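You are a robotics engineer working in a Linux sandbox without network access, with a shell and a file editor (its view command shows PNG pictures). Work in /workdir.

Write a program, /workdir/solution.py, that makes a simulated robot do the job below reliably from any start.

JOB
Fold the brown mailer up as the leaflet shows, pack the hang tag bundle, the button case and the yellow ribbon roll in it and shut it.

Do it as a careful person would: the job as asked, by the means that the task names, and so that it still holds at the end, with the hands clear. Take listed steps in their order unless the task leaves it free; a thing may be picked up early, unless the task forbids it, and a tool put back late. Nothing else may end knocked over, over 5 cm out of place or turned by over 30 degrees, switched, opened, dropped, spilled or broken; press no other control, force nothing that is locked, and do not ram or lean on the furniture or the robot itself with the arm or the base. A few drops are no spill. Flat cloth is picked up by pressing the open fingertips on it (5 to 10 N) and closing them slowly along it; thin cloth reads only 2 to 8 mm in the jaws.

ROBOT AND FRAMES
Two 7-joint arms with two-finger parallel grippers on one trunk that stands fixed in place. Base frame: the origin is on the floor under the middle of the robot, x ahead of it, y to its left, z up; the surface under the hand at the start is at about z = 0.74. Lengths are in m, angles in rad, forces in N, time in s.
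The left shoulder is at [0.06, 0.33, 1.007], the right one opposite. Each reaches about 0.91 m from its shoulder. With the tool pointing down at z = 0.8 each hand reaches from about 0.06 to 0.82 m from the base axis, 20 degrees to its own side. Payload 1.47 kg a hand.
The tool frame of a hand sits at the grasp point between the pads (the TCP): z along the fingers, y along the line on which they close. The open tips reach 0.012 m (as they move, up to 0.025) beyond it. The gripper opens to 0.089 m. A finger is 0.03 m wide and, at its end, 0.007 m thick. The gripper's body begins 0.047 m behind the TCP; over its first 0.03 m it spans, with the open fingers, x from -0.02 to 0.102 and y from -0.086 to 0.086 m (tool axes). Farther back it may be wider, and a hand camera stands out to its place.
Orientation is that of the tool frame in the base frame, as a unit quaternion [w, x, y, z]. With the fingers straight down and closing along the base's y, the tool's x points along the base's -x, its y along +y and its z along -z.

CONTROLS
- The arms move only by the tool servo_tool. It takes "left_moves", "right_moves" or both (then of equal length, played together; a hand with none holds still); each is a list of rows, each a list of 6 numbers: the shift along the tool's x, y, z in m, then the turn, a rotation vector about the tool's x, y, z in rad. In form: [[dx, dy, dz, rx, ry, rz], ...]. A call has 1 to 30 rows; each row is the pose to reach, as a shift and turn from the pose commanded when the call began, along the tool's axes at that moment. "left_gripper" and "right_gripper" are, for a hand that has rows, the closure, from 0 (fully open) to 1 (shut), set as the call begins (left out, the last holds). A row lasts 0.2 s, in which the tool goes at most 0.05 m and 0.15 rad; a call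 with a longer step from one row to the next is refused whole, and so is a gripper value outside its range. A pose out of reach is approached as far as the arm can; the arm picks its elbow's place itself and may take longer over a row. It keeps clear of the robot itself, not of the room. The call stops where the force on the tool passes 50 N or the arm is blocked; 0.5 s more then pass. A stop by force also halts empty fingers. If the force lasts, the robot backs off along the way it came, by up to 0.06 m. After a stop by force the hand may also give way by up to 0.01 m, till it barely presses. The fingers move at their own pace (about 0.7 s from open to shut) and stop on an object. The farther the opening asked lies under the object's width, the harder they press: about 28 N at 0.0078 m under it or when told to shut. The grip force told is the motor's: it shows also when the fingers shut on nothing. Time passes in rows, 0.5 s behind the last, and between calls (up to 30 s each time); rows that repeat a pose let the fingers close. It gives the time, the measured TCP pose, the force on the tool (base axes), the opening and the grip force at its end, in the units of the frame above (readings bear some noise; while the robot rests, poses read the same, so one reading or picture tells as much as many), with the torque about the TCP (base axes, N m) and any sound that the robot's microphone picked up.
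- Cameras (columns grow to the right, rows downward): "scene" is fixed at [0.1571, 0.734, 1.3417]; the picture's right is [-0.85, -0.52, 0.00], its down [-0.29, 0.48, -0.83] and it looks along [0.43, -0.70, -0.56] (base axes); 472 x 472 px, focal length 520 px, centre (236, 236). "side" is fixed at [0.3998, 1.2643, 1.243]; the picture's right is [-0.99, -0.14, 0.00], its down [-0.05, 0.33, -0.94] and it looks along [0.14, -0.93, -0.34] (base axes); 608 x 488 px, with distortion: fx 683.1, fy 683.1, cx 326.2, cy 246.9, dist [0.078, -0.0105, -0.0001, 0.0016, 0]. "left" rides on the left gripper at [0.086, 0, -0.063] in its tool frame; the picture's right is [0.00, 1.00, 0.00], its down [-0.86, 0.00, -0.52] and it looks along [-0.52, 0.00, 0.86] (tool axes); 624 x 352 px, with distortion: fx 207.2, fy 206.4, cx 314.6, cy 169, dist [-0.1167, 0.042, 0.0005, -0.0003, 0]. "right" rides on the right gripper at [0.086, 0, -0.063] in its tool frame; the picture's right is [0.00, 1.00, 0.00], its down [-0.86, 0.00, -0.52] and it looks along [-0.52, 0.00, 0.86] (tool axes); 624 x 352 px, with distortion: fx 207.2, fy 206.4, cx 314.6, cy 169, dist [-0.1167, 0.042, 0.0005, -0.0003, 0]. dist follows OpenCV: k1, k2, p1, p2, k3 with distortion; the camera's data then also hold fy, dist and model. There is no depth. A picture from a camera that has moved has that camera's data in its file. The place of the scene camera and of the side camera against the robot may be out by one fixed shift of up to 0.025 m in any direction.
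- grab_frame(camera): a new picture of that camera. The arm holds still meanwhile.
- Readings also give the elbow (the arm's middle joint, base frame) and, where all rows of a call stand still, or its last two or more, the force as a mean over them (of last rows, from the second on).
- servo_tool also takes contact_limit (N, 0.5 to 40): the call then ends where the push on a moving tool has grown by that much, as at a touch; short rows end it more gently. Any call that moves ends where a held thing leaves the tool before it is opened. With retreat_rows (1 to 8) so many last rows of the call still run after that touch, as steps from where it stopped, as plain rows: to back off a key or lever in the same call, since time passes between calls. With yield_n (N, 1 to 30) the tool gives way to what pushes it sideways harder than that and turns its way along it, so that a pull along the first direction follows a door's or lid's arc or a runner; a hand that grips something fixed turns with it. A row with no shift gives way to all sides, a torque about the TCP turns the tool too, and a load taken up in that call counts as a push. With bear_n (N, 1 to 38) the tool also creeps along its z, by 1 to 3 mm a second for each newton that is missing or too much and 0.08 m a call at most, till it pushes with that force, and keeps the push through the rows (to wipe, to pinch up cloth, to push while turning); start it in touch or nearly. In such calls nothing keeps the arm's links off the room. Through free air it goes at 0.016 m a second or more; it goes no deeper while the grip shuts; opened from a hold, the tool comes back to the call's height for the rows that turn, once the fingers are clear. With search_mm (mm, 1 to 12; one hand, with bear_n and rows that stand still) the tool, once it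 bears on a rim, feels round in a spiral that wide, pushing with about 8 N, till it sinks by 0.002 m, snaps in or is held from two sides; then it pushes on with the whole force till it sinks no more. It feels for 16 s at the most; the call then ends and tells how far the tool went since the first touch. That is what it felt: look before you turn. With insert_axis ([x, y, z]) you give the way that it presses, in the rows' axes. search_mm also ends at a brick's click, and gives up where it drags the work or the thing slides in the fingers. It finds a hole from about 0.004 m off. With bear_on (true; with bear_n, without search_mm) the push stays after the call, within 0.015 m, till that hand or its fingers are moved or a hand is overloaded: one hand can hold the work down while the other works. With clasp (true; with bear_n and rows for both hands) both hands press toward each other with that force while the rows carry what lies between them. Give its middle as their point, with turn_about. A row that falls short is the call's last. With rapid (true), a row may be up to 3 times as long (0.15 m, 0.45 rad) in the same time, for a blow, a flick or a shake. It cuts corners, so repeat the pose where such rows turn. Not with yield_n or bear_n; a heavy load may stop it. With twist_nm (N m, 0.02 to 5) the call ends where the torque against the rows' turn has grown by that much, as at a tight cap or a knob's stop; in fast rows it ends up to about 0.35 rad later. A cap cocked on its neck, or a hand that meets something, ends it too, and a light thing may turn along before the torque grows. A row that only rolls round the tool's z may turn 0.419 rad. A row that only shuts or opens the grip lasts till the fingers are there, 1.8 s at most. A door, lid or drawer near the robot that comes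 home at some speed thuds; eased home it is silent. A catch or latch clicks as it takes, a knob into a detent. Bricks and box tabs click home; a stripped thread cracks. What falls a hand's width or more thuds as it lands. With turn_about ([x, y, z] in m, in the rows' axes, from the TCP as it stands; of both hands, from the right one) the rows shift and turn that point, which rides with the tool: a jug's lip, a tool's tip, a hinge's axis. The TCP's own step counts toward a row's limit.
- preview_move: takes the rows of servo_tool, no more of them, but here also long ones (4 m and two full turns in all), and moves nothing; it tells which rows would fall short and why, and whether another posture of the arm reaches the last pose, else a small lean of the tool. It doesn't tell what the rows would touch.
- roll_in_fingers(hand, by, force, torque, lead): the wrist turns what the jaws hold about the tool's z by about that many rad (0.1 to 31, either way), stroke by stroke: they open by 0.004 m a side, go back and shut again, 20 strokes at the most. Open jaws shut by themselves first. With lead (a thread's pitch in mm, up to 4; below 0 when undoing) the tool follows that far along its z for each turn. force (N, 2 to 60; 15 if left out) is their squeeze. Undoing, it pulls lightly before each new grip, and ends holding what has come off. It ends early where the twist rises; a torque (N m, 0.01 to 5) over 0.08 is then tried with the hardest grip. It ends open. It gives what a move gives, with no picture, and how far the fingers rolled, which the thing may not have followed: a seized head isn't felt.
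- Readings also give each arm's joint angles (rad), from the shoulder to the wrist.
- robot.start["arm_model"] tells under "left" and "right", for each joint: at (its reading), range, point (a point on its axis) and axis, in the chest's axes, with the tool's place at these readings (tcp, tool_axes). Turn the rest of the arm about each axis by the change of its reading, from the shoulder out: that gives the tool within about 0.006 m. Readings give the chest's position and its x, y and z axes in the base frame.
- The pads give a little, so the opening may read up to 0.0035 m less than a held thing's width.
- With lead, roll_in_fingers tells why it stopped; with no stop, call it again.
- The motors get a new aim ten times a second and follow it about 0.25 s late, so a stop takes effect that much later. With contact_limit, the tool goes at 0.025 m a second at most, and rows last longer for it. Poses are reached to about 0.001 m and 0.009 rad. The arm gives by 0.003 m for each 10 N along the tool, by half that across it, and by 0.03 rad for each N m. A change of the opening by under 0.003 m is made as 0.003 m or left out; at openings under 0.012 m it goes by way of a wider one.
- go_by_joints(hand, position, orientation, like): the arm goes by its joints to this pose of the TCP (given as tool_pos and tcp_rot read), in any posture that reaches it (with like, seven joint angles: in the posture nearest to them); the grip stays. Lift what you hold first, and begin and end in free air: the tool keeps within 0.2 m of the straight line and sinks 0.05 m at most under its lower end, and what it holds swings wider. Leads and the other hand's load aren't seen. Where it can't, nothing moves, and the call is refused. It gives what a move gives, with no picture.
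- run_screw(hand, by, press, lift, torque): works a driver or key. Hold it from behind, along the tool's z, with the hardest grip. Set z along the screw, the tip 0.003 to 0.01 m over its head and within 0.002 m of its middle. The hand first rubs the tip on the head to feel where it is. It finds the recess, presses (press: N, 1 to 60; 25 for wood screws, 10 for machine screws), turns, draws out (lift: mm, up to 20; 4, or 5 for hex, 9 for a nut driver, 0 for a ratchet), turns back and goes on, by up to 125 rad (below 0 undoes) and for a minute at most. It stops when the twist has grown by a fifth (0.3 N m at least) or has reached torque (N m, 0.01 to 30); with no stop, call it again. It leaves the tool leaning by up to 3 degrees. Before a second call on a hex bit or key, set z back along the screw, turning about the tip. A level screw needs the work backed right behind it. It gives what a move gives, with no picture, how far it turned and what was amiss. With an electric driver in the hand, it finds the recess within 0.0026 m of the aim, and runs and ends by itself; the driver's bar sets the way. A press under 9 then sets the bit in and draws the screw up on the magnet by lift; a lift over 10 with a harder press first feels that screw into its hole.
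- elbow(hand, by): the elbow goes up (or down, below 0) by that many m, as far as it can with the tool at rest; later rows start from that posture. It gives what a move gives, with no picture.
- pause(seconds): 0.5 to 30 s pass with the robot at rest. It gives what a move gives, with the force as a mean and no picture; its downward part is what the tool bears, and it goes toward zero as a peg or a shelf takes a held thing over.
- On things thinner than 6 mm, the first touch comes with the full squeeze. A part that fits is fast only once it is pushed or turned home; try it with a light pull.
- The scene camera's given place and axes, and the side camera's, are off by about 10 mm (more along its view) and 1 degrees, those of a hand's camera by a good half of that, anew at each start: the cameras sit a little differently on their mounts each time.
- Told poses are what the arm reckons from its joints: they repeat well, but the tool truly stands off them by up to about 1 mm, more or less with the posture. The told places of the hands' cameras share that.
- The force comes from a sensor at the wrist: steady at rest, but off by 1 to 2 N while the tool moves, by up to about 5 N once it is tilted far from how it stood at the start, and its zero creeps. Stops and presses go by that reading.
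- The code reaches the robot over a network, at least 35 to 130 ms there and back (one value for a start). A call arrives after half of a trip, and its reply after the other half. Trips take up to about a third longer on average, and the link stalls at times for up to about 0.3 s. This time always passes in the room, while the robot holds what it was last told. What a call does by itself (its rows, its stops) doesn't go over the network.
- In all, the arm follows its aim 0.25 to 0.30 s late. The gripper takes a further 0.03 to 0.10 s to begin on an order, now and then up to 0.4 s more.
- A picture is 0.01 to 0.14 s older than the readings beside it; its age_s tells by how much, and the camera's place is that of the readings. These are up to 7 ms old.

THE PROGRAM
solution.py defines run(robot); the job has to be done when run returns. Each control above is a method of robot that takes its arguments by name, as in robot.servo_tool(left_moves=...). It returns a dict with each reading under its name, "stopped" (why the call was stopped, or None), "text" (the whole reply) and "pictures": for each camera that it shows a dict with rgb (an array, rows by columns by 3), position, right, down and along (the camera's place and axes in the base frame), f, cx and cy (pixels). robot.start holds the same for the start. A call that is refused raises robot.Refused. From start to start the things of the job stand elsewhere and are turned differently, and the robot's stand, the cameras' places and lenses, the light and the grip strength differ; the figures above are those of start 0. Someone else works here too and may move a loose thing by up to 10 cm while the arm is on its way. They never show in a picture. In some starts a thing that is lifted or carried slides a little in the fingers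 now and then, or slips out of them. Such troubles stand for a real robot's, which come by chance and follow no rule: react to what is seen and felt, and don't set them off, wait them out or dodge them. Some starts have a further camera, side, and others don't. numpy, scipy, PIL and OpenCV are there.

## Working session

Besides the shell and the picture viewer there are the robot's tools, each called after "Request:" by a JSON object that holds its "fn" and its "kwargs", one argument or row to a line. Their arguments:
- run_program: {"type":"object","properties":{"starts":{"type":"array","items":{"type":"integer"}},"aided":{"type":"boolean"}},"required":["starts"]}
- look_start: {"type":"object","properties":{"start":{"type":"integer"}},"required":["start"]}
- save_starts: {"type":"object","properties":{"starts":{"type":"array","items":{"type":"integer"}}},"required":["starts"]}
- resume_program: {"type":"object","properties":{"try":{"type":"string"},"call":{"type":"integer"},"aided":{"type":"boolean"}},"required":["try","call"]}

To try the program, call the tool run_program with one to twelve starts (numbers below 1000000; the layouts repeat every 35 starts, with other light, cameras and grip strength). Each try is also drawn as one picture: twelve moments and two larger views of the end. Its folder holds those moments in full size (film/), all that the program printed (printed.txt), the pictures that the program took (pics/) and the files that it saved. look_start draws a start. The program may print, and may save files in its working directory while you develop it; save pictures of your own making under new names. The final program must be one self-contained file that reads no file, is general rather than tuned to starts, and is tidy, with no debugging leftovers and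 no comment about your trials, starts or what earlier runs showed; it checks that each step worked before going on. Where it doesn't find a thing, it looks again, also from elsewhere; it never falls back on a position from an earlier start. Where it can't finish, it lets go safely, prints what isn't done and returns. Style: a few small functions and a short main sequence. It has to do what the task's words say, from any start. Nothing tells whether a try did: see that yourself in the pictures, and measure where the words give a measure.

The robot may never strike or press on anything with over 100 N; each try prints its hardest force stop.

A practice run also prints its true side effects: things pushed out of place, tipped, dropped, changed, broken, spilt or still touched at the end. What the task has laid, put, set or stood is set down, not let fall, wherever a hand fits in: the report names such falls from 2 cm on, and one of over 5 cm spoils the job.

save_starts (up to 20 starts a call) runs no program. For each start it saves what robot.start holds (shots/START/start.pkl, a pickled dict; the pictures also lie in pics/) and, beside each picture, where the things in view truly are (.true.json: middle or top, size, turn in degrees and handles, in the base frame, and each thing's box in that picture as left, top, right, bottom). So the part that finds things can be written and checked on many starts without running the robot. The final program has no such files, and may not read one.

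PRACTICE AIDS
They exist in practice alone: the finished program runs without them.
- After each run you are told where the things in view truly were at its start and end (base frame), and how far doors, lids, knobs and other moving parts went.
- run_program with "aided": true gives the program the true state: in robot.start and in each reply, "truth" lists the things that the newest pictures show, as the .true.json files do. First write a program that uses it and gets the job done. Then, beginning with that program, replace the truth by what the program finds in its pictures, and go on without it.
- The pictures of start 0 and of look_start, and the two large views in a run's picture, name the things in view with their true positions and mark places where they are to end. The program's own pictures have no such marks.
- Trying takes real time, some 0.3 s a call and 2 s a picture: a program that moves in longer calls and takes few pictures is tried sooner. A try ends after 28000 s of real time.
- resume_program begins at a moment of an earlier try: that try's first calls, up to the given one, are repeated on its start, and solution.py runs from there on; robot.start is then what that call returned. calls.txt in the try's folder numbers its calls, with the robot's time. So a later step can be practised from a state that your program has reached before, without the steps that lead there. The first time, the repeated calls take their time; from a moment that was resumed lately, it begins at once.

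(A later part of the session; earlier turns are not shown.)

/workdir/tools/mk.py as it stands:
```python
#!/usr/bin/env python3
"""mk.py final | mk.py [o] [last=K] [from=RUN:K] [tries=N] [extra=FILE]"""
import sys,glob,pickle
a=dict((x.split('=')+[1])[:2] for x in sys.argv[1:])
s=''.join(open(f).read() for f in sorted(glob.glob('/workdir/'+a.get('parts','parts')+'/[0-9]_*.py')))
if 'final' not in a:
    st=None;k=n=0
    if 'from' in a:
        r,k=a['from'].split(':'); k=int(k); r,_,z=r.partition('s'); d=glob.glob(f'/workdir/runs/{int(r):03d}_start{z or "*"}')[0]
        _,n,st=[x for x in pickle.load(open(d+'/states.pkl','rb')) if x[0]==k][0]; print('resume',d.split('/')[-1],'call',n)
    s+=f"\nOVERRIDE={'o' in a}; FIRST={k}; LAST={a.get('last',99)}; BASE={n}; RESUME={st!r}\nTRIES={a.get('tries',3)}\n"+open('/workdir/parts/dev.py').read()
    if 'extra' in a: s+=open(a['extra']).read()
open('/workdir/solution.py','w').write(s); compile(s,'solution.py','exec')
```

Request:
{"fn": "resume_program", "kwargs": {
  "try": "070_start1360",
  "call": 394,
  "aided": true
}}

```text
start 1360: the program ran to its end; ended at 1046 s after 52 calls; force stops 0; side effects: none; picture: runs/075_start1360/film.png
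truly, at the start (base frame, m): brown mailer middle [0.563, -0.113, 0.741], turned -69.0 degrees; hang tag bundle middle [0.449, -0.359, 0.748], turned -114.0 degrees; brown mailer inside top [0.567, -0.111, 0.743], turned -69.0 degrees; button case middle [0.568, 0.331, 0.748], turned -14.0 degrees; yellow ribbon roll middle [0.595, -0.448, 0.748], turned 97.0 degrees; brown mailer left front ear middle [0.439, -0.036, 0.741], turned to -0.0 degrees (shut 90.0, open 0.0); brown mailer left inner wall middle [0.495, 0.069, 0.741], turned to 0.0 degrees (shut 90.0, open 0.0); brown mailer left wall top middle [0.507, 0.037, 0.741], turned to 0.0 degrees (shut 90.0, open 0.0); brown mailer right front ear middle [0.52, -0.253, 0.741], turned to -0.0 degrees (shut 90.0, open 0.0); brown mailer front wall middle [0.478, -0.145, 0.741], turned to 0.0 degrees (shut 90.0, open 0.0); brown mailer left outer wall middle [0.519, 0.004, 0.741], turned to -0.0 degrees (shut 90.0, open 0.0); brown mailer right outer wall middle [0.607, -0.23, 0.741], turned to -0.0 degrees (shut 90.0, open 0.0); brown mailer left back ear middle [0.605, 0.027, 0.741], turned to 0.0 degrees (shut 90.0, open 0.0); brown mailer right wall top middle [0.619, -0.263, 0.741], turned to 0.0 degrees (shut 90.0, open 0.0); brown mailer right inner wall middle [0.631, -0.295, 0.741], turned to 0.0 degrees (shut 90.0, open 0.0); brown mailer back wall middle [0.648, -0.081, 0.741], turned to -0.0 degrees (shut 90.0, open 0.0)
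truly, at the end (base frame, m): brown mailer middle [0.518, -0.01, 0.741], turned -99.0 degrees; button case middle [0.544, 0.038, 0.762], turned 171.0 degrees; yellow ribbon roll middle [0.556, 0.039, 0.779], turned 157.0 degrees; brown mailer left wall top middle [0.531, 0.08, 0.804], turned to 93.5 degrees (shut 90.0, open 0.0); brown mailer right wall top middle [0.505, -0.099, 0.804], turned to 91.2 degrees (shut 90.0, open 0.0); brown mailer left lid wing middle [0.53, 0.072, 0.78], turned to 88.7 degrees (shut 90.0, open 0.0); brown mailer right lid wing middle [0.506, -0.091, 0.78], turned to 88.9 degrees (shut 90.0, open 0.0); brown mailer lid middle [0.518, -0.01, 0.803], turned to 90.0 degrees (shut 90.0, open 0.0); brown mailer left outer wall middle [0.532, 0.083, 0.773], turned to 89.6 degrees (shut 90.0, open 0.0); brown mailer right outer wall middle [0.504, -0.102, 0.773], turned to 89.6 degrees (shut 90.0, open 0.0); brown mailer left inner wall middle [0.531, 0.076, 0.773], turned to 86.2 degrees (shut 90.0, open 0.0); brown mailer right inner wall middle [0.505, -0.095, 0.773], turned to 88.2 degrees (shut 90.0, open 0.0); brown mailer right front ear middle [0.472, -0.094, 0.772], turned to 89.5 degrees (shut 90.0, open 0.0); brown mailer tuck flap middle [0.462, -0.001, 0.774], turned to 89.6 degrees (shut 90.0, open 0.0); brown mailer front wall middle [0.459, -0.001, 0.773], turned to 89.2 degrees (shut 90.0, open 0.0); brown mailer back wall middle [0.576, -0.018, 0.773], turned to 91.2 degrees (shut 90.0, open 0.0)
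truly, parts that move: brown mailer left front ear turns from 90 (shut) to 0 (open) degrees: -0 at the start, -0 to -0 on the way, -0 at the end; brown mailer left inner wall turns from 90 (shut) to 0 (open) degrees: 0 at the start, 0 to 86.2 on the way, 86.2 at the end; brown mailer left wall top turns from 90 (shut) to 0 (open) degrees: 0 at the start, 0 to 94.6 on the way, 93.5 at the end; brown mailer right front ear turns from 90 (shut) to 0 (open) degrees: -0 at the start, -0 to 89.5 on the way, 89.5 at the end; brown mailer front wall turns from 90 (shut) to 0 (open) degrees: 0 at the start, 0 to 89.9 on the way, 89.2 at the end; brown mailer left outer wall turns from 90 (shut) to 0 (open) degrees: -0 at the start, -0 to 89.6 on the way, 89.6 at the end; brown mailer right outer wall turns from 90 (shut) to 0 (open) degrees: -0 at the start, -0 to 89.6 on the way, 89.6 at the end; brown mailer left back ear turns from 90 (shut) to 0 (open) degrees: 0 at the start, 0 to 0 on the way, 0 at the end
The mailer is folded, packed and shut.
```

```bash
cd /workdir; cat $(ls -d runs/* | tail -1)/log.txt | cut -c1-200
```

```text
== 12 fold the wings in after call 394 clock 907.5 real 0
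   swing left [ 2.1 -1.3 -1.3  1.6 -0.6  1.4 -1.1] 911.7
   swing right [ 1.6 -1.1 -1.2  2.1 -0.4  1.1 -0.9] 915.8
#397 fold_wings:1219 l[-209   49  238]F[ 1.  -1.2 -0.1]w50 r[209  49 237]F[-0.5  0.7  0.9]w50 m[ 62 -10]y7t0 Lt94 lid-1 Ri87 tuck66
#401 fold_wings:1224 l[-103   44  130]F[ 1.4 -1.1  0.1]w50 r[103  43 130]F[-0.   0.1  0.8]w50 m[  4 -64]y-0t3 Li85 Lt94 lid-22 Ri87 tuck66
#402 pinch_card:894 l[-102   44  131]F[ 0.6 -0.9  3. ]w3 r[102  44 131]F[ 0.5 -0.2  4.4]w3 m[  5 -16]y0t19 Li85 Lt94 lid32 Ri87 tuck66
#404 fold_wings:1226 l[-81  37 131]F[0.3 1.  3.4]w3 r[ 81  35 131]F[ 2.9 -1.8  3.8]w3 m[ -5 -17]y-3t20 Li85 wL96 Lt94 lid24 wR88 tuck66
#405 fold_wings:1227 l[-82  10 113]F[-1.7  1.2  1.9]w3 r[ 80   8 115]F[ 0.9 -1.2  7. ]w4 m[ -6 -15]y-3t21 Li85 wL96 Lt94 lid51 wR89 tuck66
#406 release_wing:1207 l[-80   8 113]F[-0.1 -2.1  3.3]w3 r[ 80   8 116]F[-0.   0.3  1.2]w16 m[ 0 -8]y-1t14 Li85 wL93 Lt94 lid44 wR88 tuck66
#407 release_wing:1208 l[-80   8 113]F[-0.1 -2.2  3.3]w3 r[ 82 -49 127]F[0.1 0.2 0.1]w16 m[ 0 -8]y-1t14 Li85 wL93 Lt94 lid44 wR88 tuck66
#408 release_wing:1209 l[-80   8 114]F[ 0.3 -2.2  3.2]w3 r[200 -19 220]F[0.2 0.3 0.9]w16 m[ 0 -8]y-0t13 Li85 wL93 Lt94 lid43 wR88 tuck66
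   swing right [ 0.5  0.  -0.1  1.6  0.   1.5  2. ] 946.4
#412 fold_wings:1229 l[-80   8 114]F[ 0.4 -2.5  3.7]w3 r[ 14   2 196]F[-0.1  0.5  0.5]w0 m[ 1 -5]y1t12 Li85 wL92 Lt94 lid42 wR88 tuck66
#413 fold_wings:1230 l[-80   8 114]F[ 0.5 -2.3  3.5]w3 r[ 15   2 165]F[0.  0.4 0.6]w0 m[ 1 -5]y1t12 Li85 wL92 Lt94 lid42 wR88 tuck66
#414 release_wing:1207 l[-80   8 113]F[-0.4 -1.3 -0.6]w16 r[ 15   2 165]F[0.1 0.6 1.3]w0 m[2 6]y1t0 Li85 wL84 Lt94 lid30 wR83 tuck66
#415 release_wing:1208 l[-82 -49 128]F[ 0.5 -0.4 -0.7]w16 r[ 15   2 165]F[0.  0.5 1.5]w0 m[2 6]y1t0 Li85 wL83 Lt94 lid30 wR83 tuck66
#416 release_wing:1209 l[-200  -20  220]F[ 1.2 -0.9 -0.2]w16 r[ 15   2 165]F[0.1 0.3 1.3]w0 m[2 6]y1t0 wL83 Lt94 lid30 wR83 tuck66
   swing left [ 0.7  0.1 -0.3  1.6  0.   1.5  2. ] 968.5
#421 fold_wings:1232 r[ 15 -43 120]F[-1.4 -0.6  3.3]w0 m[3 8]y-0t0 wL88 Lt94 lid60 wR88 tuck67
#422 fold_wings:1233 r[ 15  -8 160]F[-0.1  0.1  0.3]w0 m[3 8]y-0t0 wL88 Lt94 lid45 wR88 tuck67
  look (517,-11,-99) o0.93 err[-0.7 -1.4]0.4 wR80/88 wL84/88 lid44/45 Lt90/94 Li90/85
== 13 shut the lid after call 427 clock 988.3 real 287
#429 lead_flap_in:1255 l[  1 106  88]F[ 1.2 -0.6  0.2]w70 m[-1  0]y-0t0 Li85 wL88 Lt94 wR88
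#430 lead_flap_in:1256 l[ 1 76 27]F[ 1.3 -0.5  0.1]w70 m[-1  0]y-0t0 Li85 wL88 Lt94 wR88
#432 lead_flap_in:1257 l[ 1 76 27]F[ 1.2 -0.7  0. ]w70 r[  5 -33 160]F[0.6 0.6 0.9]w43 m[-1  0]y-0t0 Li85 wL88 Lt94 wR88
#434 lead_flap_in:1259 l[ 1 76 27]F[ 1.3 -0.8 -0.4]w70 r[  4 -35  85]F[ 1.9  3.1 10.1]w44 m[-1  0]y-0t0 Li86 wL88 Lt94 lid73 wR89 tuck102
#435 lead_flap_in:1261 l[ 1 76 27]F[ 1.3 -1.  -0.2]w70 r[  4 -36  88]F[-0.   0.3  0.1]w60 m[-1  0]y-0t0 Li86 wL88 Lt94 lid73 wR89 tuck102
#436 lead_flap_in:1262 l[ 2 96 28]F[ 1.  -0.9 -0.2]w70 r[  5 -39 130]F[-0.1  0.1  0.4]w60 m[-1  0]y-0t0 Li86 wL88 Lt94 lid73 wR89 tuck102
#437 shut:1272 l[ 2 96 28]F[ 1.  -0.8 -0.2]w70 r[ 15 -35 122]F[-0.1  0.1  0.3]w0 m[-1  0]y-0t0 Li86 wL88 Lt94 lid73 wR89 tuck102
#439 shut:1273 l[ 2 96 28]F[ 0.9 -0.6 -0.4]w70 r[ 15 -41  64]F[0.2 0.6 3.2]w0 m[-1  0]y-0t0 Li86 wL89 Lt94 lid90 wR89 tuck90
#440 shut:1275 l[ 2 96 28]F[ 0.7 -0.7 -0.4]w70 r[ 15 -41 103]F[0.2 0.3 0.4]w0 m[-1  0]y-0t0 Li86 wL89 Lt94 lid90 wR89 tuck90
  look (518,-11,-98) o0.91 err[-0.2 -1.2]0.1 wL84/89 wR80/89 lid86/90 tuck87/90
end real 398
```

```bash
cd /workdir/tools; python3 mk.py final; awk 'length>120' ../solution.py; python3 -c "
print([(n,n%35) for n in (1506,1543,1580,1617,1654,1691,1728,1765,1802,1839,1876,1913)])"
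```

```text
[(1506, 1), (1543, 3), (1580, 5), (1617, 7), (1654, 9), (1691, 11), (1728, 13), (1765, 15), (1802, 17), (1839, 19), (1876, 21), (1913, 23)]
```

Request:
{"fn": "run_program", "kwargs": {
  "starts": [1506,1543,1580,1617,1654,1691,1728,1765,1802,1839,1876,1913]
}}

```text
start 1506: the program ran to its end; ended at 770 s after 336 calls; force stops 0; side effects: none; picture: runs/076_start1506/film.png
truly, at the start (base frame, m): brown mailer middle [0.49, 0.096, 0.741], turned -88.0 degrees; hang tag bundle middle [0.676, -0.099, 0.748], turned -88.0 degrees; brown mailer inside top [0.494, 0.096, 0.743], turned -88.0 degrees; button case middle [0.617, 0.485, 0.748], turned 126.0 degrees; yellow ribbon roll middle [0.568, -0.155, 0.748], turned 45.0 degrees; brown mailer right inner wall middle [0.496, -0.098, 0.741], turned to 0.0 degrees (shut 90.0, open 0.0); brown mailer right wall top middle [0.495, -0.064, 0.741], turned to 0.0 degrees (shut 90.0, open 0.0); brown mailer right outer wall middle [0.494, -0.029, 0.741], turned to -0.0 degrees (shut 90.0, open 0.0); brown mailer right front ear middle [0.404, -0.023, 0.741], turned to -0.0 degrees (shut 90.0, open 0.0); brown mailer left front ear middle [0.397, 0.209, 0.741], turned to -0.0 degrees (shut 90.0, open 0.0); brown mailer right back ear middle [0.582, -0.018, 0.741], turned to 0.0 degrees (shut 90.0, open 0.0); brown mailer left inner wall middle [0.484, 0.29, 0.741], turned to 0.0 degrees (shut 90.0, open 0.0); brown mailer left wall top middle [0.485, 0.256, 0.741], turned to 0.0 degrees (shut 90.0, open 0.0); brown mailer left outer wall middle [0.486, 0.221, 0.741], turned to -0.0 degrees (shut 90.0, open 0.0); brown mailer front wall middle [0.4, 0.093, 0.741], turned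 to 0.0 degrees (shut 90.0, open 0.0); brown mailer left back ear middle [0.576, 0.215, 0.741], turned to 0.0 degrees (shut 90.0, open 0.0)
truly, at the end (base frame, m): brown mailer middle [0.511, 0.031, 0.741], turned -87.0 degrees; hang tag bundle middle [0.635, -0.395, 0.748], turned -87.0 degrees; brown mailer inside top [0.515, 0.031, 0.743], turned -87.0 degrees; button case middle [0.617, 0.485, 0.748], turned 126.0 degrees; yellow ribbon roll middle [0.504, -0.39, 0.748], turned 45.0 degrees; brown mailer tuck flap middle [0.574, 0.035, 0.947], turned to 1.0 degrees (shut 90.0, open 0.0); brown mailer left lid wing middle [0.566, 0.14, 0.863], turned to 0.0 degrees (shut 90.0, open 0.0); brown mailer right lid wing middle [0.579, -0.071, 0.863], turned to -0.3 degrees (shut 90.0, open 0.0); brown mailer lid middle [0.573, 0.035, 0.862], turned to -0.3 degrees (shut 90.0, open 0.0); brown mailer right wall top middle [0.516, -0.059, 0.805], turned to 84.1 degrees (shut 90.0, open 0.0); brown mailer left inner wall middle [0.502, 0.181, 0.79], turned to 40.2 degrees (shut 90.0, open 0.0); brown mailer right outer wall middle [0.517, -0.062, 0.773], turned to 89.6 degrees (shut 90.0, open 0.0); brown mailer right inner wall middle [0.516, -0.055, 0.774], turned to 95.2 degrees (shut 90.0, open 0.0); brown mailer left back ear middle [0.539, 0.125, 0.772], turned to 85.5 degrees (shut 90.0, open 0.0); brown mailer right front ear middle [0.484, -0.061, 0.772], turned to 89.5 degrees (shut 90.0, open 0.0); brown mailer right back ear middle [0.55, -0.057, 0.772], turned to 89.5 degrees (shut 90.0, open 0.0)
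truly, parts that move: brown mailer right inner wall turns from 90 (shut) to 0 (open) degrees: 0 at the start, 0 to 109.4 on the way, 95.2 at the end; brown mailer right wall top turns from 90 (shut) to 0 (open) degrees: 0 at the start, -0.5 to 93 on the way, 84.1 at the end; brown mailer right outer wall turns from 90 (shut) to 0 (open) degrees: -0 at the start, -0 to 90.5 on the way, 89.6 at the end; brown mailer right front ear turns from 90 (shut) to 0 (open) degrees: -0 at the start, -4.6 to 146.7 on the way, 89.5 at the end; brown mailer left front ear turns from 90 (shut) to 0 (open) degrees: -0 at the start, -4.6 to 152.8 on the way, 90 at the end; brown mailer right back ear turns from 90 (shut) to 0 (open) degrees: 0 at the start, -3.9 to 146.2 on the way, 89.5 at the end; brown mailer left inner wall turns from 90 (shut) to 0 (open) degrees: 0 at the start, 0 to 76 on the way, 40.2 at the end; brown mailer left wall top turns from 90 (shut) to 0 (open) degrees: 0 at the start, -0.4 to 99.8 on the way, 53.6 at the end
Gave up: the left wall is not in the fingers. Not done: roll the left wall in; pack the things; fold the tuck flap; fold the wings in; shut the lid.

start 1543: the program ran to its end; ended at 999 s after 428 calls; force stops 0; side effects: none; picture: runs/076_start1543/film.png
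truly, at the start (base frame, m): brown mailer middle [0.559, 0.109, 0.741], turned -100.0 degrees; hang tag bundle middle [0.578, -0.218, 0.748], turned 174.0 degrees; brown mailer inside top [0.563, 0.108, 0.743], turned -100.0 degrees; button case middle [0.608, 0.411, 0.748], turned -22.0 degrees; yellow ribbon roll middle [0.672, -0.165, 0.748], turned -113.0 degrees; brown mailer left front ear middle [0.491, 0.239, 0.741], turned to -0.0 degrees (shut 90.0, open 0.0); brown mailer front wall middle [0.47, 0.125, 0.741], turned to -0.0 degrees (shut 90.0, open 0.0); brown mailer left outer wall middle [0.58, 0.232, 0.741], turned to -0.0 degrees (shut 90.0, open 0.0); brown mailer left wall top middle [0.587, 0.266, 0.741], turned to 0.0 degrees (shut 90.0, open 0.0); brown mailer right inner wall middle [0.525, -0.082, 0.741], turned to 0.0 degrees (shut 90.0, open 0.0); brown mailer right front ear middle [0.451, 0.01, 0.741], turned to -0.0 degrees (shut 90.0, open 0.0); brown mailer right wall top middle [0.531, -0.049, 0.741], turned to 0.0 degrees (shut 90.0, open 0.0); brown mailer left inner wall middle [0.593, 0.3, 0.741], turned to 0.0 degrees (shut 90.0, open 0.0); brown mailer right outer wall middle [0.537, -0.014, 0.741], turned to -0.0 degrees (shut 90.0, open 0.0); brown mailer left back ear middle [0.667, 0.208, 0.741], turned to 0.0 degrees (shut 90.0, open 0.0); brown mailer back wall middle [0.648, 0.093, 0.741], turned to -0.0 degrees (shut 90.0, open 0.0)
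truly, at the end (base frame, m): brown mailer middle [0.5, 0.025, 0.741], turned -86.0 degrees; hang tag bundle middle [0.51, 0.027, 0.751], turned 5.0 degrees; brown mailer inside top [0.504, 0.025, 0.743], turned -86.0 degrees; button case middle [0.509, 0.027, 0.767], turned -176.0 degrees; yellow ribbon roll middle [0.503, 0.026, 0.784], turned -31.0 degrees; brown mailer right wall top middle [0.506, -0.065, 0.804], turned to 92.0 degrees (shut 90.0, open 0.0); brown mailer left wall top middle [0.494, 0.115, 0.804], turned to 94.8 degrees (shut 90.0, open 0.0); brown mailer right lid wing middle [0.506, -0.057, 0.779], turned to 89.0 degrees (shut 90.0, open 0.0); brown mailer left lid wing middle [0.495, 0.108, 0.779], turned to 88.0 degrees (shut 90.0, open 0.0); brown mailer lid middle [0.501, 0.025, 0.803], turned to 90.5 degrees (shut 90.0, open 0.0); brown mailer right outer wall middle [0.506, -0.068, 0.773], turned to 89.6 degrees (shut 90.0, open 0.0); brown mailer left outer wall middle [0.494, 0.118, 0.773], turned to 89.6 degrees (shut 90.0, open 0.0); brown mailer right inner wall middle [0.506, -0.061, 0.773], turned to 87.4 degrees (shut 90.0, open 0.0); brown mailer left inner wall middle [0.495, 0.112, 0.773], turned to 85.4 degrees (shut 90.0, open 0.0); brown mailer right front ear middle [0.473, -0.067, 0.772], turned to 89.5 degrees (shut 90.0, open 0.0); brown mailer left back ear middle [0.527, 0.117, 0.771], turned to 89.5 degrees (shut 90.0, open 0.0)
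truly, parts that move: brown mailer left front ear turns from 90 (shut) to 0 (open) degrees: -0 at the start, -4.5 to 145.1 on the way, 89.5 at the end; brown mailer front wall turns from 90 (shut) to 0 (open) degrees: -0 at the start, -0 to 136.9 on the way, 89.2 at the end; brown mailer left outer wall turns from 90 (shut) to 0 (open) degrees: -0 at the start, -0.1 to 90.4 on the way, 89.6 at the end; brown mailer left wall top turns from 90 (shut) to 0 (open) degrees: 0 at the start, -0.4 to 99.4 on the way, 94.8 at the end; brown mailer right inner wall turns from 90 (shut) to 0 (open) degrees: 0 at the start, 0 to 110 on the way, 87.4 at the end; brown mailer right front ear turns from 90 (shut) to 0 (open) degrees: -0 at the start, -4.5 to 147.6 on the way, 89.5 at the end; brown mailer right wall top turns from 90 (shut) to 0 (open) degrees: 0 at the start, -0.5 to 93.9 on the way, 92 at the end; brown mailer left inner wall turns from 90 (shut) to 0 (open) degrees: 0 at the start, 0 to 108.4 on the way, 85.4 at the end
The mailer is folded, packed and shut.

start 1580: the program ran to its end; ended at 1025 s after 452 calls; force stops 0; side effects: none; picture: runs/076_start1580/film.png
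truly, at the start (base frame, m): brown mailer middle [0.388, 0.055, 0.741], turned -60.0 degrees; hang tag bundle middle [0.538, -0.254, 0.748], turned -176.0 degrees; brown mailer inside top [0.392, 0.057, 0.743], turned -60.0 degrees; button case middle [0.612, 0.405, 0.748], turned -99.0 degrees; yellow ribbon roll middle [0.595, -0.146, 0.748], turned -99.0 degrees; brown mailer right front ear middle [0.37, -0.09, 0.741], turned to -0.0 degrees (shut 90.0, open 0.0); brown mailer right outer wall middle [0.451, -0.053, 0.741], turned to -0.0 degrees (shut 90.0, open 0.0); brown mailer right wall top middle [0.469, -0.083, 0.741], turned to 0.0 degrees (shut 90.0, open 0.0); brown mailer right inner wall middle [0.486, -0.113, 0.741], turned to 0.0 degrees (shut 90.0, open 0.0); brown mailer left back ear middle [0.407, 0.2, 0.741], turned to 0.0 degrees (shut 90.0, open 0.0); brown mailer front wall middle [0.31, 0.01, 0.741], turned to 0.0 degrees (shut 90.0, open 0.0); brown mailer left lid wing middle [0.491, 0.237, 0.741], turned to 0.0 degrees (shut 90.0, open 0.0); brown mailer left outer wall middle [0.325, 0.163, 0.741], turned to -0.0 degrees (shut 90.0, open 0.0); brown mailer left wall top middle [0.308, 0.193, 0.741], turned to 0.0 degrees (shut 90.0, open 0.0); brown mailer left inner wall middle [0.291, 0.223, 0.741], turned to 0.0 degrees (shut 90.0, open 0.0); brown mailer back wall middle [0.467, 0.101, 0.741], turned to -0.0 degrees (shut 90.0, open 0.0)
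truly, at the end (base frame, m): brown mailer middle [0.503, 0.02, 0.741], turned -90.0 degrees; hang tag bundle middle [0.513, 0.02, 0.751], turned 0.0 degrees; brown mailer inside top [0.507, 0.02, 0.743], turned -90.0 degrees; button case middle [0.516, 0.021, 0.767], turned -180.0 degrees; yellow ribbon roll middle [0.508, 0.022, 0.784], turned -9.0 degrees; brown mailer left wall top middle [0.503, 0.111, 0.804], turned to 93.8 degrees (shut 90.0, open 0.0); brown mailer right wall top middle [0.503, -0.07, 0.804], turned to 92.2 degrees (shut 90.0, open 0.0); brown mailer left lid wing middle [0.504, 0.103, 0.779], turned to 89.0 degrees (shut 90.0, open 0.0); brown mailer right lid wing middle [0.503, -0.062, 0.779], turned to 89.0 degrees (shut 90.0, open 0.0); brown mailer lid middle [0.503, 0.02, 0.803], turned to 90.5 degrees (shut 90.0, open 0.0); brown mailer left outer wall middle [0.503, 0.114, 0.773], turned to 89.6 degrees (shut 90.0, open 0.0); brown mailer right outer wall middle [0.503, -0.073, 0.773], turned to 89.6 degrees (shut 90.0, open 0.0); brown mailer left inner wall middle [0.503, 0.107, 0.773], turned to 85.6 degrees (shut 90.0, open 0.0); brown mailer right inner wall middle [0.503, -0.066, 0.773], turned to 87.2 degrees (shut 90.0, open 0.0); brown mailer left front ear middle [0.47, 0.111, 0.772], turned to 89.5 degrees (shut 90.0, open 0.0); brown mailer right front ear middle [0.47, -0.07, 0.772], turned to 89.5 degrees (shut 90.0, open 0.0)
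truly, parts that move: brown mailer right front ear turns from 90 (shut) to 0 (open) degrees: -0 at the start, -5.5 to 145.8 on the way, 89.5 at the end; brown mailer right outer wall turns from 90 (shut) to 0 (open) degrees: -0 at the start, -0 to 90.5 on the way, 89.6 at the end; brown mailer right wall top turns from 90 (shut) to 0 (open) degrees: 0 at the start, -0.6 to 94.3 on the way, 92.2 at the end; brown mailer right inner wall turns from 90 (shut) to 0 (open) degrees: 0 at the start, 0 to 109.8 on the way, 87.2 at the end; brown mailer left back ear turns from 90 (shut) to 0 (open) degrees: 0 at the start, -1.2 to 148.1 on the way, 89.5 at the end; brown mailer front wall turns from 90 (shut) to 0 (open) degrees: 0 at the start, 0 to 137.5 on the way, 89.2 at the end; brown mailer left lid wing turns from 90 (shut) to 0 (open) degrees: 0 at the start, -0.2 to 94 on the way, 89 at the end; brown mailer left outer wall turns from 90 (shut) to 0 (open) degrees: -0 at the start, -0.1 to 90.4 on the way, 89.6 at the end
The mailer is folded, packed and shut.

start 1617: the program ran to its end; ended at 934 s after 404 calls; force stops 0; side effects: none; picture: runs/076_start1617/film.png
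truly, at the start (base frame, m): brown mailer middle [0.428, -0.006, 0.741], turned -125.0 degrees; hang tag bundle middle [0.42, -0.389, 0.748], turned -70.0 degrees; brown mailer inside top [0.431, -0.009, 0.743], turned -125.0 degrees; button case middle [0.52, 0.343, 0.748], turned 16.0 degrees; yellow ribbon roll middle [0.433, -0.28, 0.748], turned 171.0 degrees; brown mailer right back ear middle [0.434, -0.153, 0.741], turned to 0.0 degrees (shut 90.0, open 0.0); brown mailer right lid wing middle [0.514, -0.196, 0.741], turned to 0.0 degrees (shut 90.0, open 0.0); brown mailer right wall top middle [0.336, -0.137, 0.741], turned to 0.0 degrees (shut 90.0, open 0.0); brown mailer right inner wall middle [0.316, -0.165, 0.741], turned to 0.0 degrees (shut 90.0, open 0.0); brown mailer right outer wall middle [0.356, -0.109, 0.741], turned to -0.0 degrees (shut 90.0, open 0.0); brown mailer left front ear middle [0.421, 0.14, 0.741], turned to -0.0 degrees (shut 90.0, open 0.0); brown mailer left outer wall middle [0.499, 0.096, 0.741], turned to -0.0 degrees (shut 90.0, open 0.0); brown mailer left wall top middle [0.52, 0.124, 0.741], turned to 0.0 degrees (shut 90.0, open 0.0); brown mailer left inner wall middle [0.539, 0.152, 0.741], turned to 0.0 degrees (shut 90.0, open 0.0); brown mailer back wall middle [0.502, -0.059, 0.741], turned to -0.0 degrees (shut 90.0, open 0.0); brown mailer front wall middle [0.354, 0.045, 0.741], turned to 0.0 degrees (shut 90.0, open 0.0)
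truly, at the end (base frame, m): brown mailer middle [0.509, 0.02, 0.741], turned -91.0 degrees; hang tag bundle middle [0.521, 0.02, 0.751], turned 0.0 degrees; brown mailer inside top [0.513, 0.02, 0.743], turned -91.0 degrees; button case middle [0.522, 0.018, 0.767], turned 180.0 degrees; yellow ribbon roll middle [0.513, 0.02, 0.784], turned -110.0 degrees; brown mailer left wall top middle [0.51, 0.111, 0.804], turned to 94.9 degrees (shut 90.0, open 0.0); brown mailer right wall top middle [0.507, -0.07, 0.804], turned to 91.2 degrees (shut 90.0, open 0.0); brown mailer left lid wing middle [0.51, 0.103, 0.78], turned to 88.0 degrees (shut 90.0, open 0.0); brown mailer right lid wing middle [0.507, -0.062, 0.78], turned to 89.0 degrees (shut 90.0, open 0.0); brown mailer lid middle [0.509, 0.02, 0.803], turned to 89.9 degrees (shut 90.0, open 0.0); brown mailer left outer wall middle [0.51, 0.114, 0.773], turned to 89.6 degrees (shut 90.0, open 0.0); brown mailer right outer wall middle [0.507, -0.073, 0.773], turned to 89.6 degrees (shut 90.0, open 0.0); brown mailer left inner wall middle [0.51, 0.107, 0.773], turned to 85.4 degrees (shut 90.0, open 0.0); brown mailer right inner wall middle [0.507, -0.066, 0.773], turned to 88.2 degrees (shut 90.0, open 0.0); brown mailer left front ear middle [0.477, 0.111, 0.772], turned to 89.5 degrees (shut 90.0, open 0.0); brown mailer left back ear middle [0.542, 0.11, 0.771], turned to 89.5 degrees (shut 90.0, open 0.0)
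truly, parts that move: brown mailer right back ear turns from 90 (shut) to 0 (open) degrees: 0 at the start, -3.9 to 145.1 on the way, 89.5 at the end; brown mailer right lid wing turns from 90 (shut) to 0 (open) degrees: 0 at the start, -0.2 to 94.7 on the way, 89 at the end; brown mailer right wall top turns from 90 (shut) to 0 (open) degrees: 0 at the start, -0.6 to 93.1 on the way, 91.2 at the end; brown mailer right inner wall turns from 90 (shut) to 0 (open) degrees: 0 at the start, 0 to 109.5 on the way, 88.2 at the end; brown mailer right outer wall turns from 90 (shut) to 0 (open) degrees: -0 at the start, -0 to 90.5 on the way, 89.6 at the end; brown mailer left front ear turns from 90 (shut) to 0 (open) degrees: -0 at the start, -6.5 to 149.1 on the way, 89.5 at the end; brown mailer left outer wall turns from 90 (shut) to 0 (open) degrees: -0 at the start, -0.1 to 90.4 on the way, 89.6 at the end; brown mailer left wall top turns from 90 (shut) to 0 (open) degrees: 0 at the start, -0.5 to 99.5 on the way, 94.9 at the end
The mailer is folded, packed and shut.

start 1654: the program ran to its end; ended at 1030 s after 438 calls; force stops 0; side effects: none; picture: runs/076_start1654/film.png
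truly, at the start (base frame, m): brown mailer middle [0.616, 0.011, 0.741], turned 58.0 degrees; hang tag bundle middle [0.725, -0.167, 0.748], turned 32.0 degrees; brown mailer inside top [0.613, 0.013, 0.743], turned 58.0 degrees; button case middle [0.68, 0.364, 0.748], turned -70.0 degrees; yellow ribbon roll middle [0.631, -0.266, 0.748], turned 176.0 degrees; brown mailer tuck flap middle [0.391, 0.15, 0.741], turned to -0.0 degrees (shut 90.0, open 0.0); brown mailer lid middle [0.463, 0.105, 0.741], turned to -0.0 degrees (shut 90.0, open 0.0); brown mailer right lid wing middle [0.518, 0.195, 0.741], turned to 0.0 degrees (shut 90.0, open 0.0); brown mailer back wall middle [0.539, 0.059, 0.741], turned to -0.0 degrees (shut 90.0, open 0.0); brown mailer left lid wing middle [0.408, 0.016, 0.741], turned to 0.0 degrees (shut 90.0, open 0.0); brown mailer right back ear middle [0.601, 0.157, 0.741], turned to 0.0 degrees (shut 90.0, open 0.0); brown mailer left back ear middle [0.479, -0.041, 0.741], turned to 0.0 degrees (shut 90.0, open 0.0); brown mailer right outer wall middle [0.682, 0.117, 0.741], turned to -0.0 degrees (shut 90.0, open 0.0); brown mailer right wall top middle [0.7, 0.147, 0.741], turned to 0.0 degrees (shut 90.0, open 0.0); brown mailer left outer wall middle [0.551, -0.095, 0.741], turned to -0.0 degrees (shut 90.0, open 0.0); brown mailer right inner wall middle [0.718, 0.176, 0.741], turned to 0.0 degrees (shut 90.0, open 0.0)
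truly, at the end (base frame, m): brown mailer middle [0.519, 0.025, 0.741], turned -89.0 degrees; hang tag bundle middle [0.522, 0.023, 0.751], turned -179.0 degrees; brown mailer inside top [0.523, 0.025, 0.743], turned -89.0 degrees; button case middle [0.53, 0.025, 0.767], turned -179.0 degrees; yellow ribbon roll middle [0.526, 0.024, 0.784], turned -107.0 degrees; brown mailer left wall top middle [0.517, 0.115, 0.804], turned to 94.8 degrees (shut 90.0, open 0.0); brown mailer right wall top middle [0.521, -0.065, 0.804], turned to 90.9 degrees (shut 90.0, open 0.0); brown mailer left lid wing middle [0.517, 0.108, 0.78], turned to 88.0 degrees (shut 90.0, open 0.0); brown mailer right lid wing middle [0.521, -0.058, 0.78], turned to 89.0 degrees (shut 90.0, open 0.0); brown mailer lid middle [0.519, 0.025, 0.803], turned to 90.3 degrees (shut 90.0, open 0.0); brown mailer left outer wall middle [0.517, 0.118, 0.773], turned to 89.6 degrees (shut 90.0, open 0.0); brown mailer left inner wall middle [0.517, 0.112, 0.773], turned to 85.5 degrees (shut 90.0, open 0.0); brown mailer right outer wall middle [0.521, -0.069, 0.773], turned to 89.6 degrees (shut 90.0, open 0.0); brown mailer right inner wall middle [0.52, -0.062, 0.773], turned to 88.5 degrees (shut 90.0, open 0.0); brown mailer left front ear middle [0.484, 0.114, 0.772], turned to 89.5 degrees (shut 90.0, open 0.0); brown mailer left back ear middle [0.549, 0.115, 0.771], turned to 89.5 degrees (shut 90.0, open 0.0)
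truly, parts that move: brown mailer tuck flap turns from 90 (shut) to 0 (open) degrees: -0 at the start, -0.3 to 114.7 on the way, 89.3 at the end; brown mailer lid turns from 90 (shut) to 0 (open) degrees: -0 at the start, -13.6 to 90.3 on the way, 90.3 at the end; brown mailer right lid wing turns from 90 (shut) to 0 (open) degrees: 0 at the start, -0.4 to 94.1 on the way, 89 at the end; brown mailer back wall turns from 90 (shut) to 0 (open) degrees: -0 at the start, -0.7 to 91.8 on the way, 91.2 at the end; brown mailer left lid wing turns from 90 (shut) to 0 (open) degrees: 0 at the start, -0.3 to 89.7 on the way, 88 at the end; brown mailer right back ear turns from 90 (shut) to 0 (open) degrees: 0 at the start, -3.8 to 143.7 on the way, 89.5 at the end; brown mailer left back ear turns from 90 (shut) to 0 (open) degrees: 0 at the start, -1.2 to 147.4 on the way, 89.5 at the end; brown mailer right outer wall turns from 90 (shut) to 0 (open) degrees: -0 at the start, -0 to 90.5 on the way, 89.6 at the end
The mailer is folded, packed and shut.

start 1691: the program ran to its end; ended at 1066 s after 468 calls; force stops 0; side effects: none; picture: runs/076_start1691/film.png
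truly, at the start (base frame, m): brown mailer middle [0.678, -0.028, 0.741], turned 133.0 degrees; hang tag bundle middle [0.54, -0.347, 0.748], turned 138.0 degrees; brown mailer inside top [0.675, -0.03, 0.743], turned 133.0 degrees; button case middle [0.753, 0.299, 0.748], turned 35.0 degrees; yellow ribbon roll middle [0.656, -0.355, 0.748], turned -6.0 degrees; brown mailer right inner wall middle [0.545, 0.115, 0.741], turned to 0.0 degrees (shut 90.0, open 0.0); brown mailer right wall top middle [0.569, 0.089, 0.741], turned to 0.0 degrees (shut 90.0, open 0.0); brown mailer right back ear middle [0.533, -0.003, 0.741], turned to 0.0 degrees (shut 90.0, open 0.0); brown mailer right outer wall middle [0.592, 0.064, 0.741], turned to -0.0 degrees (shut 90.0, open 0.0); brown mailer right lid wing middle [0.474, -0.073, 0.741], turned to 0.0 degrees (shut 90.0, open 0.0); brown mailer right front ear middle [0.664, 0.118, 0.741], turned to -0.0 degrees (shut 90.0, open 0.0); brown mailer tuck flap middle [0.484, -0.208, 0.741], turned to -0.0 degrees (shut 90.0, open 0.0); brown mailer lid middle [0.546, -0.15, 0.741], turned to -0.0 degrees (shut 90.0, open 0.0); brown mailer back wall middle [0.611, -0.089, 0.741], turned to -0.0 degrees (shut 90.0, open 0.0); brown mailer left lid wing middle [0.617, -0.227, 0.741], turned to 0.0 degrees (shut 90.0, open 0.0); brown mailer front wall middle [0.744, 0.034, 0.741], turned to 0.0 degrees (shut 90.0, open 0.0)
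truly, at the end (base frame, m): brown mailer middle [0.502, 0.02, 0.741], turned -91.0 degrees; hang tag bundle middle [0.512, 0.018, 0.751], turned -1.0 degrees; brown mailer inside top [0.506, 0.02, 0.743], turned -91.0 degrees; button case middle [0.509, 0.018, 0.767], turned 180.0 degrees; yellow ribbon roll middle [0.506, 0.019, 0.784], turned 82.0 degrees; brown mailer left wall top middle [0.504, 0.11, 0.804], turned to 94.8 degrees (shut 90.0, open 0.0); brown mailer right wall top middle [0.5, -0.07, 0.804], turned to 92.3 degrees (shut 90.0, open 0.0); brown mailer left lid wing middle [0.504, 0.103, 0.779], turned to 88.0 degrees (shut 90.0, open 0.0); brown mailer right lid wing middle [0.5, -0.062, 0.779], turned to 89.0 degrees (shut 90.0, open 0.0); brown mailer lid middle [0.502, 0.02, 0.803], turned to 90.4 degrees (shut 90.0, open 0.0); brown mailer left outer wall middle [0.504, 0.114, 0.773], turned to 89.6 degrees (shut 90.0, open 0.0); brown mailer right outer wall middle [0.5, -0.073, 0.773], turned to 89.6 degrees (shut 90.0, open 0.0); brown mailer left inner wall middle [0.504, 0.107, 0.773], turned to 85.4 degrees (shut 90.0, open 0.0); brown mailer right inner wall middle [0.5, -0.066, 0.773], turned to 87.1 degrees (shut 90.0, open 0.0); brown mailer left front ear middle [0.471, 0.111, 0.772], turned to 89.5 degrees (shut 90.0, open 0.0); brown mailer right front ear middle [0.467, -0.069, 0.772], turned to 89.5 degrees (shut 90.0, open 0.0)
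truly, parts that move: brown mailer right inner wall turns from 90 (shut) to 0 (open) degrees: 0 at the start, 0 to 106.2 on the way, 87.1 at the end; brown mailer right wall top turns from 90 (shut) to 0 (open) degrees: 0 at the start, -0.5 to 93.8 on the way, 92.3 at the end; brown mailer right back ear turns from 90 (shut) to 0 (open) degrees: 0 at the start, -4 to 146.7 on the way, 89.5 at the end; brown mailer right outer wall turns from 90 (shut) to 0 (open) degrees: -0 at the start, -1.4 to 90.4 on the way, 89.6 at the end; brown mailer right lid wing turns from 90 (shut) to 0 (open) degrees: 0 at the start, 0 to 94.1 on the way, 89 at the end; brown mailer right front ear turns from 90 (shut) to 0 (open) degrees: -0 at the start, -5.4 to 148.3 on the way, 89.5 at the end; brown mailer tuck flap turns from 90 (shut) to 0 (open) degrees: -0 at the start, -0.3 to 114.1 on the way, 89.2 at the end; brown mailer lid turns from 90 (shut) to 0 (open) degrees: -0 at the start, -13.3 to 90.4 on the way, 90.4 at the end
The mailer is folded, packed and shut.

start 1728: the program ran to its end; ended at 1053 s after 447 calls; force stops 0; side effects: none; picture: runs/076_start1728/film.png
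truly, at the start (base frame, m): brown mailer middle [0.557, 0.008, 0.741], turned 105.0 degrees; hang tag bundle middle [0.388, -0.341, 0.748], turned 0.0 degrees; brown mailer inside top [0.553, 0.006, 0.743], turned 105.0 degrees; button case middle [0.419, 0.298, 0.748], turned -135.0 degrees; yellow ribbon roll middle [0.591, -0.338, 0.748], turned -92.0 degrees; brown mailer right back ear middle [0.44, 0.096, 0.741], turned to 0.0 degrees (shut 90.0, open 0.0); brown mailer right outer wall middle [0.524, 0.128, 0.741], turned to -0.0 degrees (shut 90.0, open 0.0); brown mailer right wall top middle [0.514, 0.162, 0.741], turned to 0.0 degrees (shut 90.0, open 0.0); brown mailer right inner wall middle [0.505, 0.195, 0.741], turned to 0.0 degrees (shut 90.0, open 0.0); brown mailer left lid wing middle [0.411, -0.142, 0.741], turned to 0.0 degrees (shut 90.0, open 0.0); brown mailer right lid wing middle [0.355, 0.061, 0.741], turned to 0.0 degrees (shut 90.0, open 0.0); brown mailer back wall middle [0.469, -0.017, 0.741], turned to -0.0 degrees (shut 90.0, open 0.0); brown mailer left back ear middle [0.502, -0.128, 0.741], turned to 0.0 degrees (shut 90.0, open 0.0); brown mailer lid middle [0.384, -0.04, 0.741], turned to -0.0 degrees (shut 90.0, open 0.0); brown mailer right front ear middle [0.612, 0.143, 0.741], turned to -0.0 degrees (shut 90.0, open 0.0); brown mailer tuck flap middle [0.302, -0.063, 0.741], turned to -0.0 degrees (shut 90.0, open 0.0)
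truly, at the end (base frame, m): brown mailer middle [0.511, 0.021, 0.741], turned -91.0 degrees; hang tag bundle middle [0.513, 0.019, 0.751], turned 180.0 degrees; brown mailer inside top [0.515, 0.021, 0.743], turned -91.0 degrees; button case middle [0.521, 0.019, 0.767], turned 178.0 degrees; yellow ribbon roll middle [0.517, 0.018, 0.784], turned -13.0 degrees; brown mailer right wall top middle [0.509, -0.069, 0.804], turned to 92.7 degrees (shut 90.0, open 0.0); brown mailer left wall top middle [0.512, 0.111, 0.804], turned to 94.9 degrees (shut 90.0, open 0.0); brown mailer left lid wing middle [0.512, 0.104, 0.78], turned to 88.0 degrees (shut 90.0, open 0.0); brown mailer right lid wing middle [0.51, -0.061, 0.78], turned to 89.0 degrees (shut 90.0, open 0.0); brown mailer lid middle [0.511, 0.021, 0.803], turned to 90.2 degrees (shut 90.0, open 0.0); brown mailer right outer wall middle [0.509, -0.072, 0.773], turned to 89.6 degrees (shut 90.0, open 0.0); brown mailer left outer wall middle [0.512, 0.115, 0.773], turned to 89.6 degrees (shut 90.0, open 0.0); brown mailer right inner wall middle [0.509, -0.065, 0.773], turned to 86.7 degrees (shut 90.0, open 0.0); brown mailer left inner wall middle [0.512, 0.108, 0.773], turned to 85.5 degrees (shut 90.0, open 0.0); brown mailer left front ear middle [0.479, 0.112, 0.772], turned to 89.5 degrees (shut 90.0, open 0.0); brown mailer right front ear middle [0.476, -0.068, 0.772], turned to 89.5 degrees (shut 90.0, open 0.0)
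truly, parts that move: brown mailer right back ear turns from 90 (shut) to 0 (open) degrees: 0 at the start, -3.6 to 145 on the way, 89.5 at the end; brown mailer right outer wall turns from 90 (shut) to 0 (open) degrees: -0 at the start, -0 to 90.4 on the way, 89.6 at the end; brown mailer right wall top turns from 90 (shut) to 0 (open) degrees: 0 at the start, -0.6 to 96.6 on the way, 92.7 at the end; brown mailer right inner wall turns from 90 (shut) to 0 (open) degrees: 0 at the start, 0 to 103.8 on the way, 86.7 at the end; brown mailer left lid wing turns from 90 (shut) to 0 (open) degrees: 0 at the start, -0.1 to 93.7 on the way, 88 at the end; brown mailer right lid wing turns from 90 (shut) to 0 (open) degrees: 0 at the start, -0.1 to 94.7 on the way, 89 at the end; brown mailer back wall turns from 90 (shut) to 0 (open) degrees: -0 at the start, -0.8 to 91.5 on the way, 91.2 at the end; brown mailer left back ear turns from 90 (shut) to 0 (open) degrees: 0 at the start, -1.2 to 151.4 on the way, 89.5 at the end
The mailer is folded, packed and shut.

start 1765: the program ran to its end; ended at 1061 s after 458 calls; force stops 0; side effects: none; picture: runs/076_start1765/film.png
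truly, at the start (base frame, m): brown mailer middle [0.369, 0.089, 0.741], turned -82.0 degrees; hang tag bundle middle [0.73, -0.176, 0.748], turned 133.0 degrees; brown mailer inside top [0.373, 0.09, 0.743], turned -82.0 degrees; button case middle [0.657, 0.405, 0.748], turned -66.0 degrees; yellow ribbon roll middle [0.718, -0.009, 0.748], turned 98.0 degrees; brown mailer right inner wall middle [0.397, -0.103, 0.741], turned to 0.0 degrees (shut 90.0, open 0.0); brown mailer right wall top middle [0.392, -0.069, 0.741], turned to 0.0 degrees (shut 90.0, open 0.0); brown mailer right outer wall middle [0.387, -0.034, 0.741], turned to -0.0 degrees (shut 90.0, open 0.0); brown mailer right back ear middle [0.474, -0.013, 0.741], turned to 0.0 degrees (shut 90.0, open 0.0); brown mailer left back ear middle [0.441, 0.217, 0.741], turned to 0.0 degrees (shut 90.0, open 0.0); brown mailer left inner wall middle [0.341, 0.281, 0.741], turned to 0.0 degrees (shut 90.0, open 0.0); brown mailer left wall top middle [0.346, 0.248, 0.741], turned to 0.0 degrees (shut 90.0, open 0.0); brown mailer left outer wall middle [0.351, 0.213, 0.741], turned to -0.0 degrees (shut 90.0, open 0.0); brown mailer right front ear middle [0.298, -0.039, 0.741], turned to -0.0 degrees (shut 90.0, open 0.0); brown mailer left lid wing middle [0.532, 0.22, 0.741], turned to 0.0 degrees (shut 90.0, open 0.0); brown mailer right lid wing middle [0.563, 0.011, 0.741], turned to 0.0 degrees (shut 90.0, open 0.0)
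truly, at the end (base frame, m): brown mailer middle [0.505, 0.022, 0.741], turned -89.0 degrees; hang tag bundle middle [0.505, 0.02, 0.751], turned -177.0 degrees; brown mailer inside top [0.509, 0.022, 0.743], turned -89.0 degrees; button case middle [0.514, 0.02, 0.767], turned -177.0 degrees; yellow ribbon roll middle [0.508, 0.022, 0.784], turned 171.0 degrees; brown mailer left wall top middle [0.503, 0.112, 0.804], turned to 93.7 degrees (shut 90.0, open 0.0); brown mailer right wall top middle [0.507, -0.068, 0.804], turned to 91.8 degrees (shut 90.0, open 0.0); brown mailer left lid wing middle [0.503, 0.104, 0.78], turned to 89.0 degrees (shut 90.0, open 0.0); brown mailer right lid wing middle [0.507, -0.06, 0.78], turned to 89.0 degrees (shut 90.0, open 0.0); brown mailer lid middle [0.505, 0.022, 0.803], turned to 90.2 degrees (shut 90.0, open 0.0); brown mailer left outer wall middle [0.503, 0.115, 0.773], turned to 89.6 degrees (shut 90.0, open 0.0); brown mailer left inner wall middle [0.503, 0.108, 0.773], turned to 85.7 degrees (shut 90.0, open 0.0); brown mailer right outer wall middle [0.507, -0.072, 0.773], turned to 89.6 degrees (shut 90.0, open 0.0); brown mailer right inner wall middle [0.507, -0.064, 0.773], turned to 87.6 degrees (shut 90.0, open 0.0); brown mailer left front ear middle [0.47, 0.111, 0.772], turned to 89.5 degrees (shut 90.0, open 0.0); brown mailer left back ear middle [0.535, 0.113, 0.771], turned to 89.5 degrees (shut 90.0, open 0.0)
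truly, parts that move: brown mailer right inner wall turns from 90 (shut) to 0 (open) degrees: 0 at the start, 0 to 104.7 on the way, 87.6 at the end; brown mailer right wall top turns from 90 (shut) to 0 (open) degrees: 0 at the start, -0.6 to 94.1 on the way, 91.8 at the end; brown mailer right outer wall turns from 90 (shut) to 0 (open) degrees: -0 at the start, -0 to 90.4 on the way, 89.6 at the end; brown mailer right back ear turns from 90 (shut) to 0 (open) degrees: 0 at the start, -3.4 to 143.5 on the way, 89.5 at the end; brown mailer left back ear turns from 90 (shut) to 0 (open) degrees: 0 at the start, -1.3 to 147.4 on the way, 89.5 at the end; brown mailer left inner wall turns from 90 (shut) to 0 (open) degrees: 0 at the start, 0 to 107.2 on the way, 85.7 at the end; brown mailer left wall top turns from 90 (shut) to 0 (open) degrees: 0 at the start, -0.5 to 99.4 on the way, 93.7 at the end; brown mailer left outer wall turns from 90 (shut) to 0 (open) degrees: -0 at the start, -0.4 to 90.4 on the way, 89.6 at the end
The mailer is folded, packed and shut.

start 1802: the program ran to its end; ended at 946 s after 401 calls; force stops 0; side effects: none; picture: runs/076_start1802/film.png
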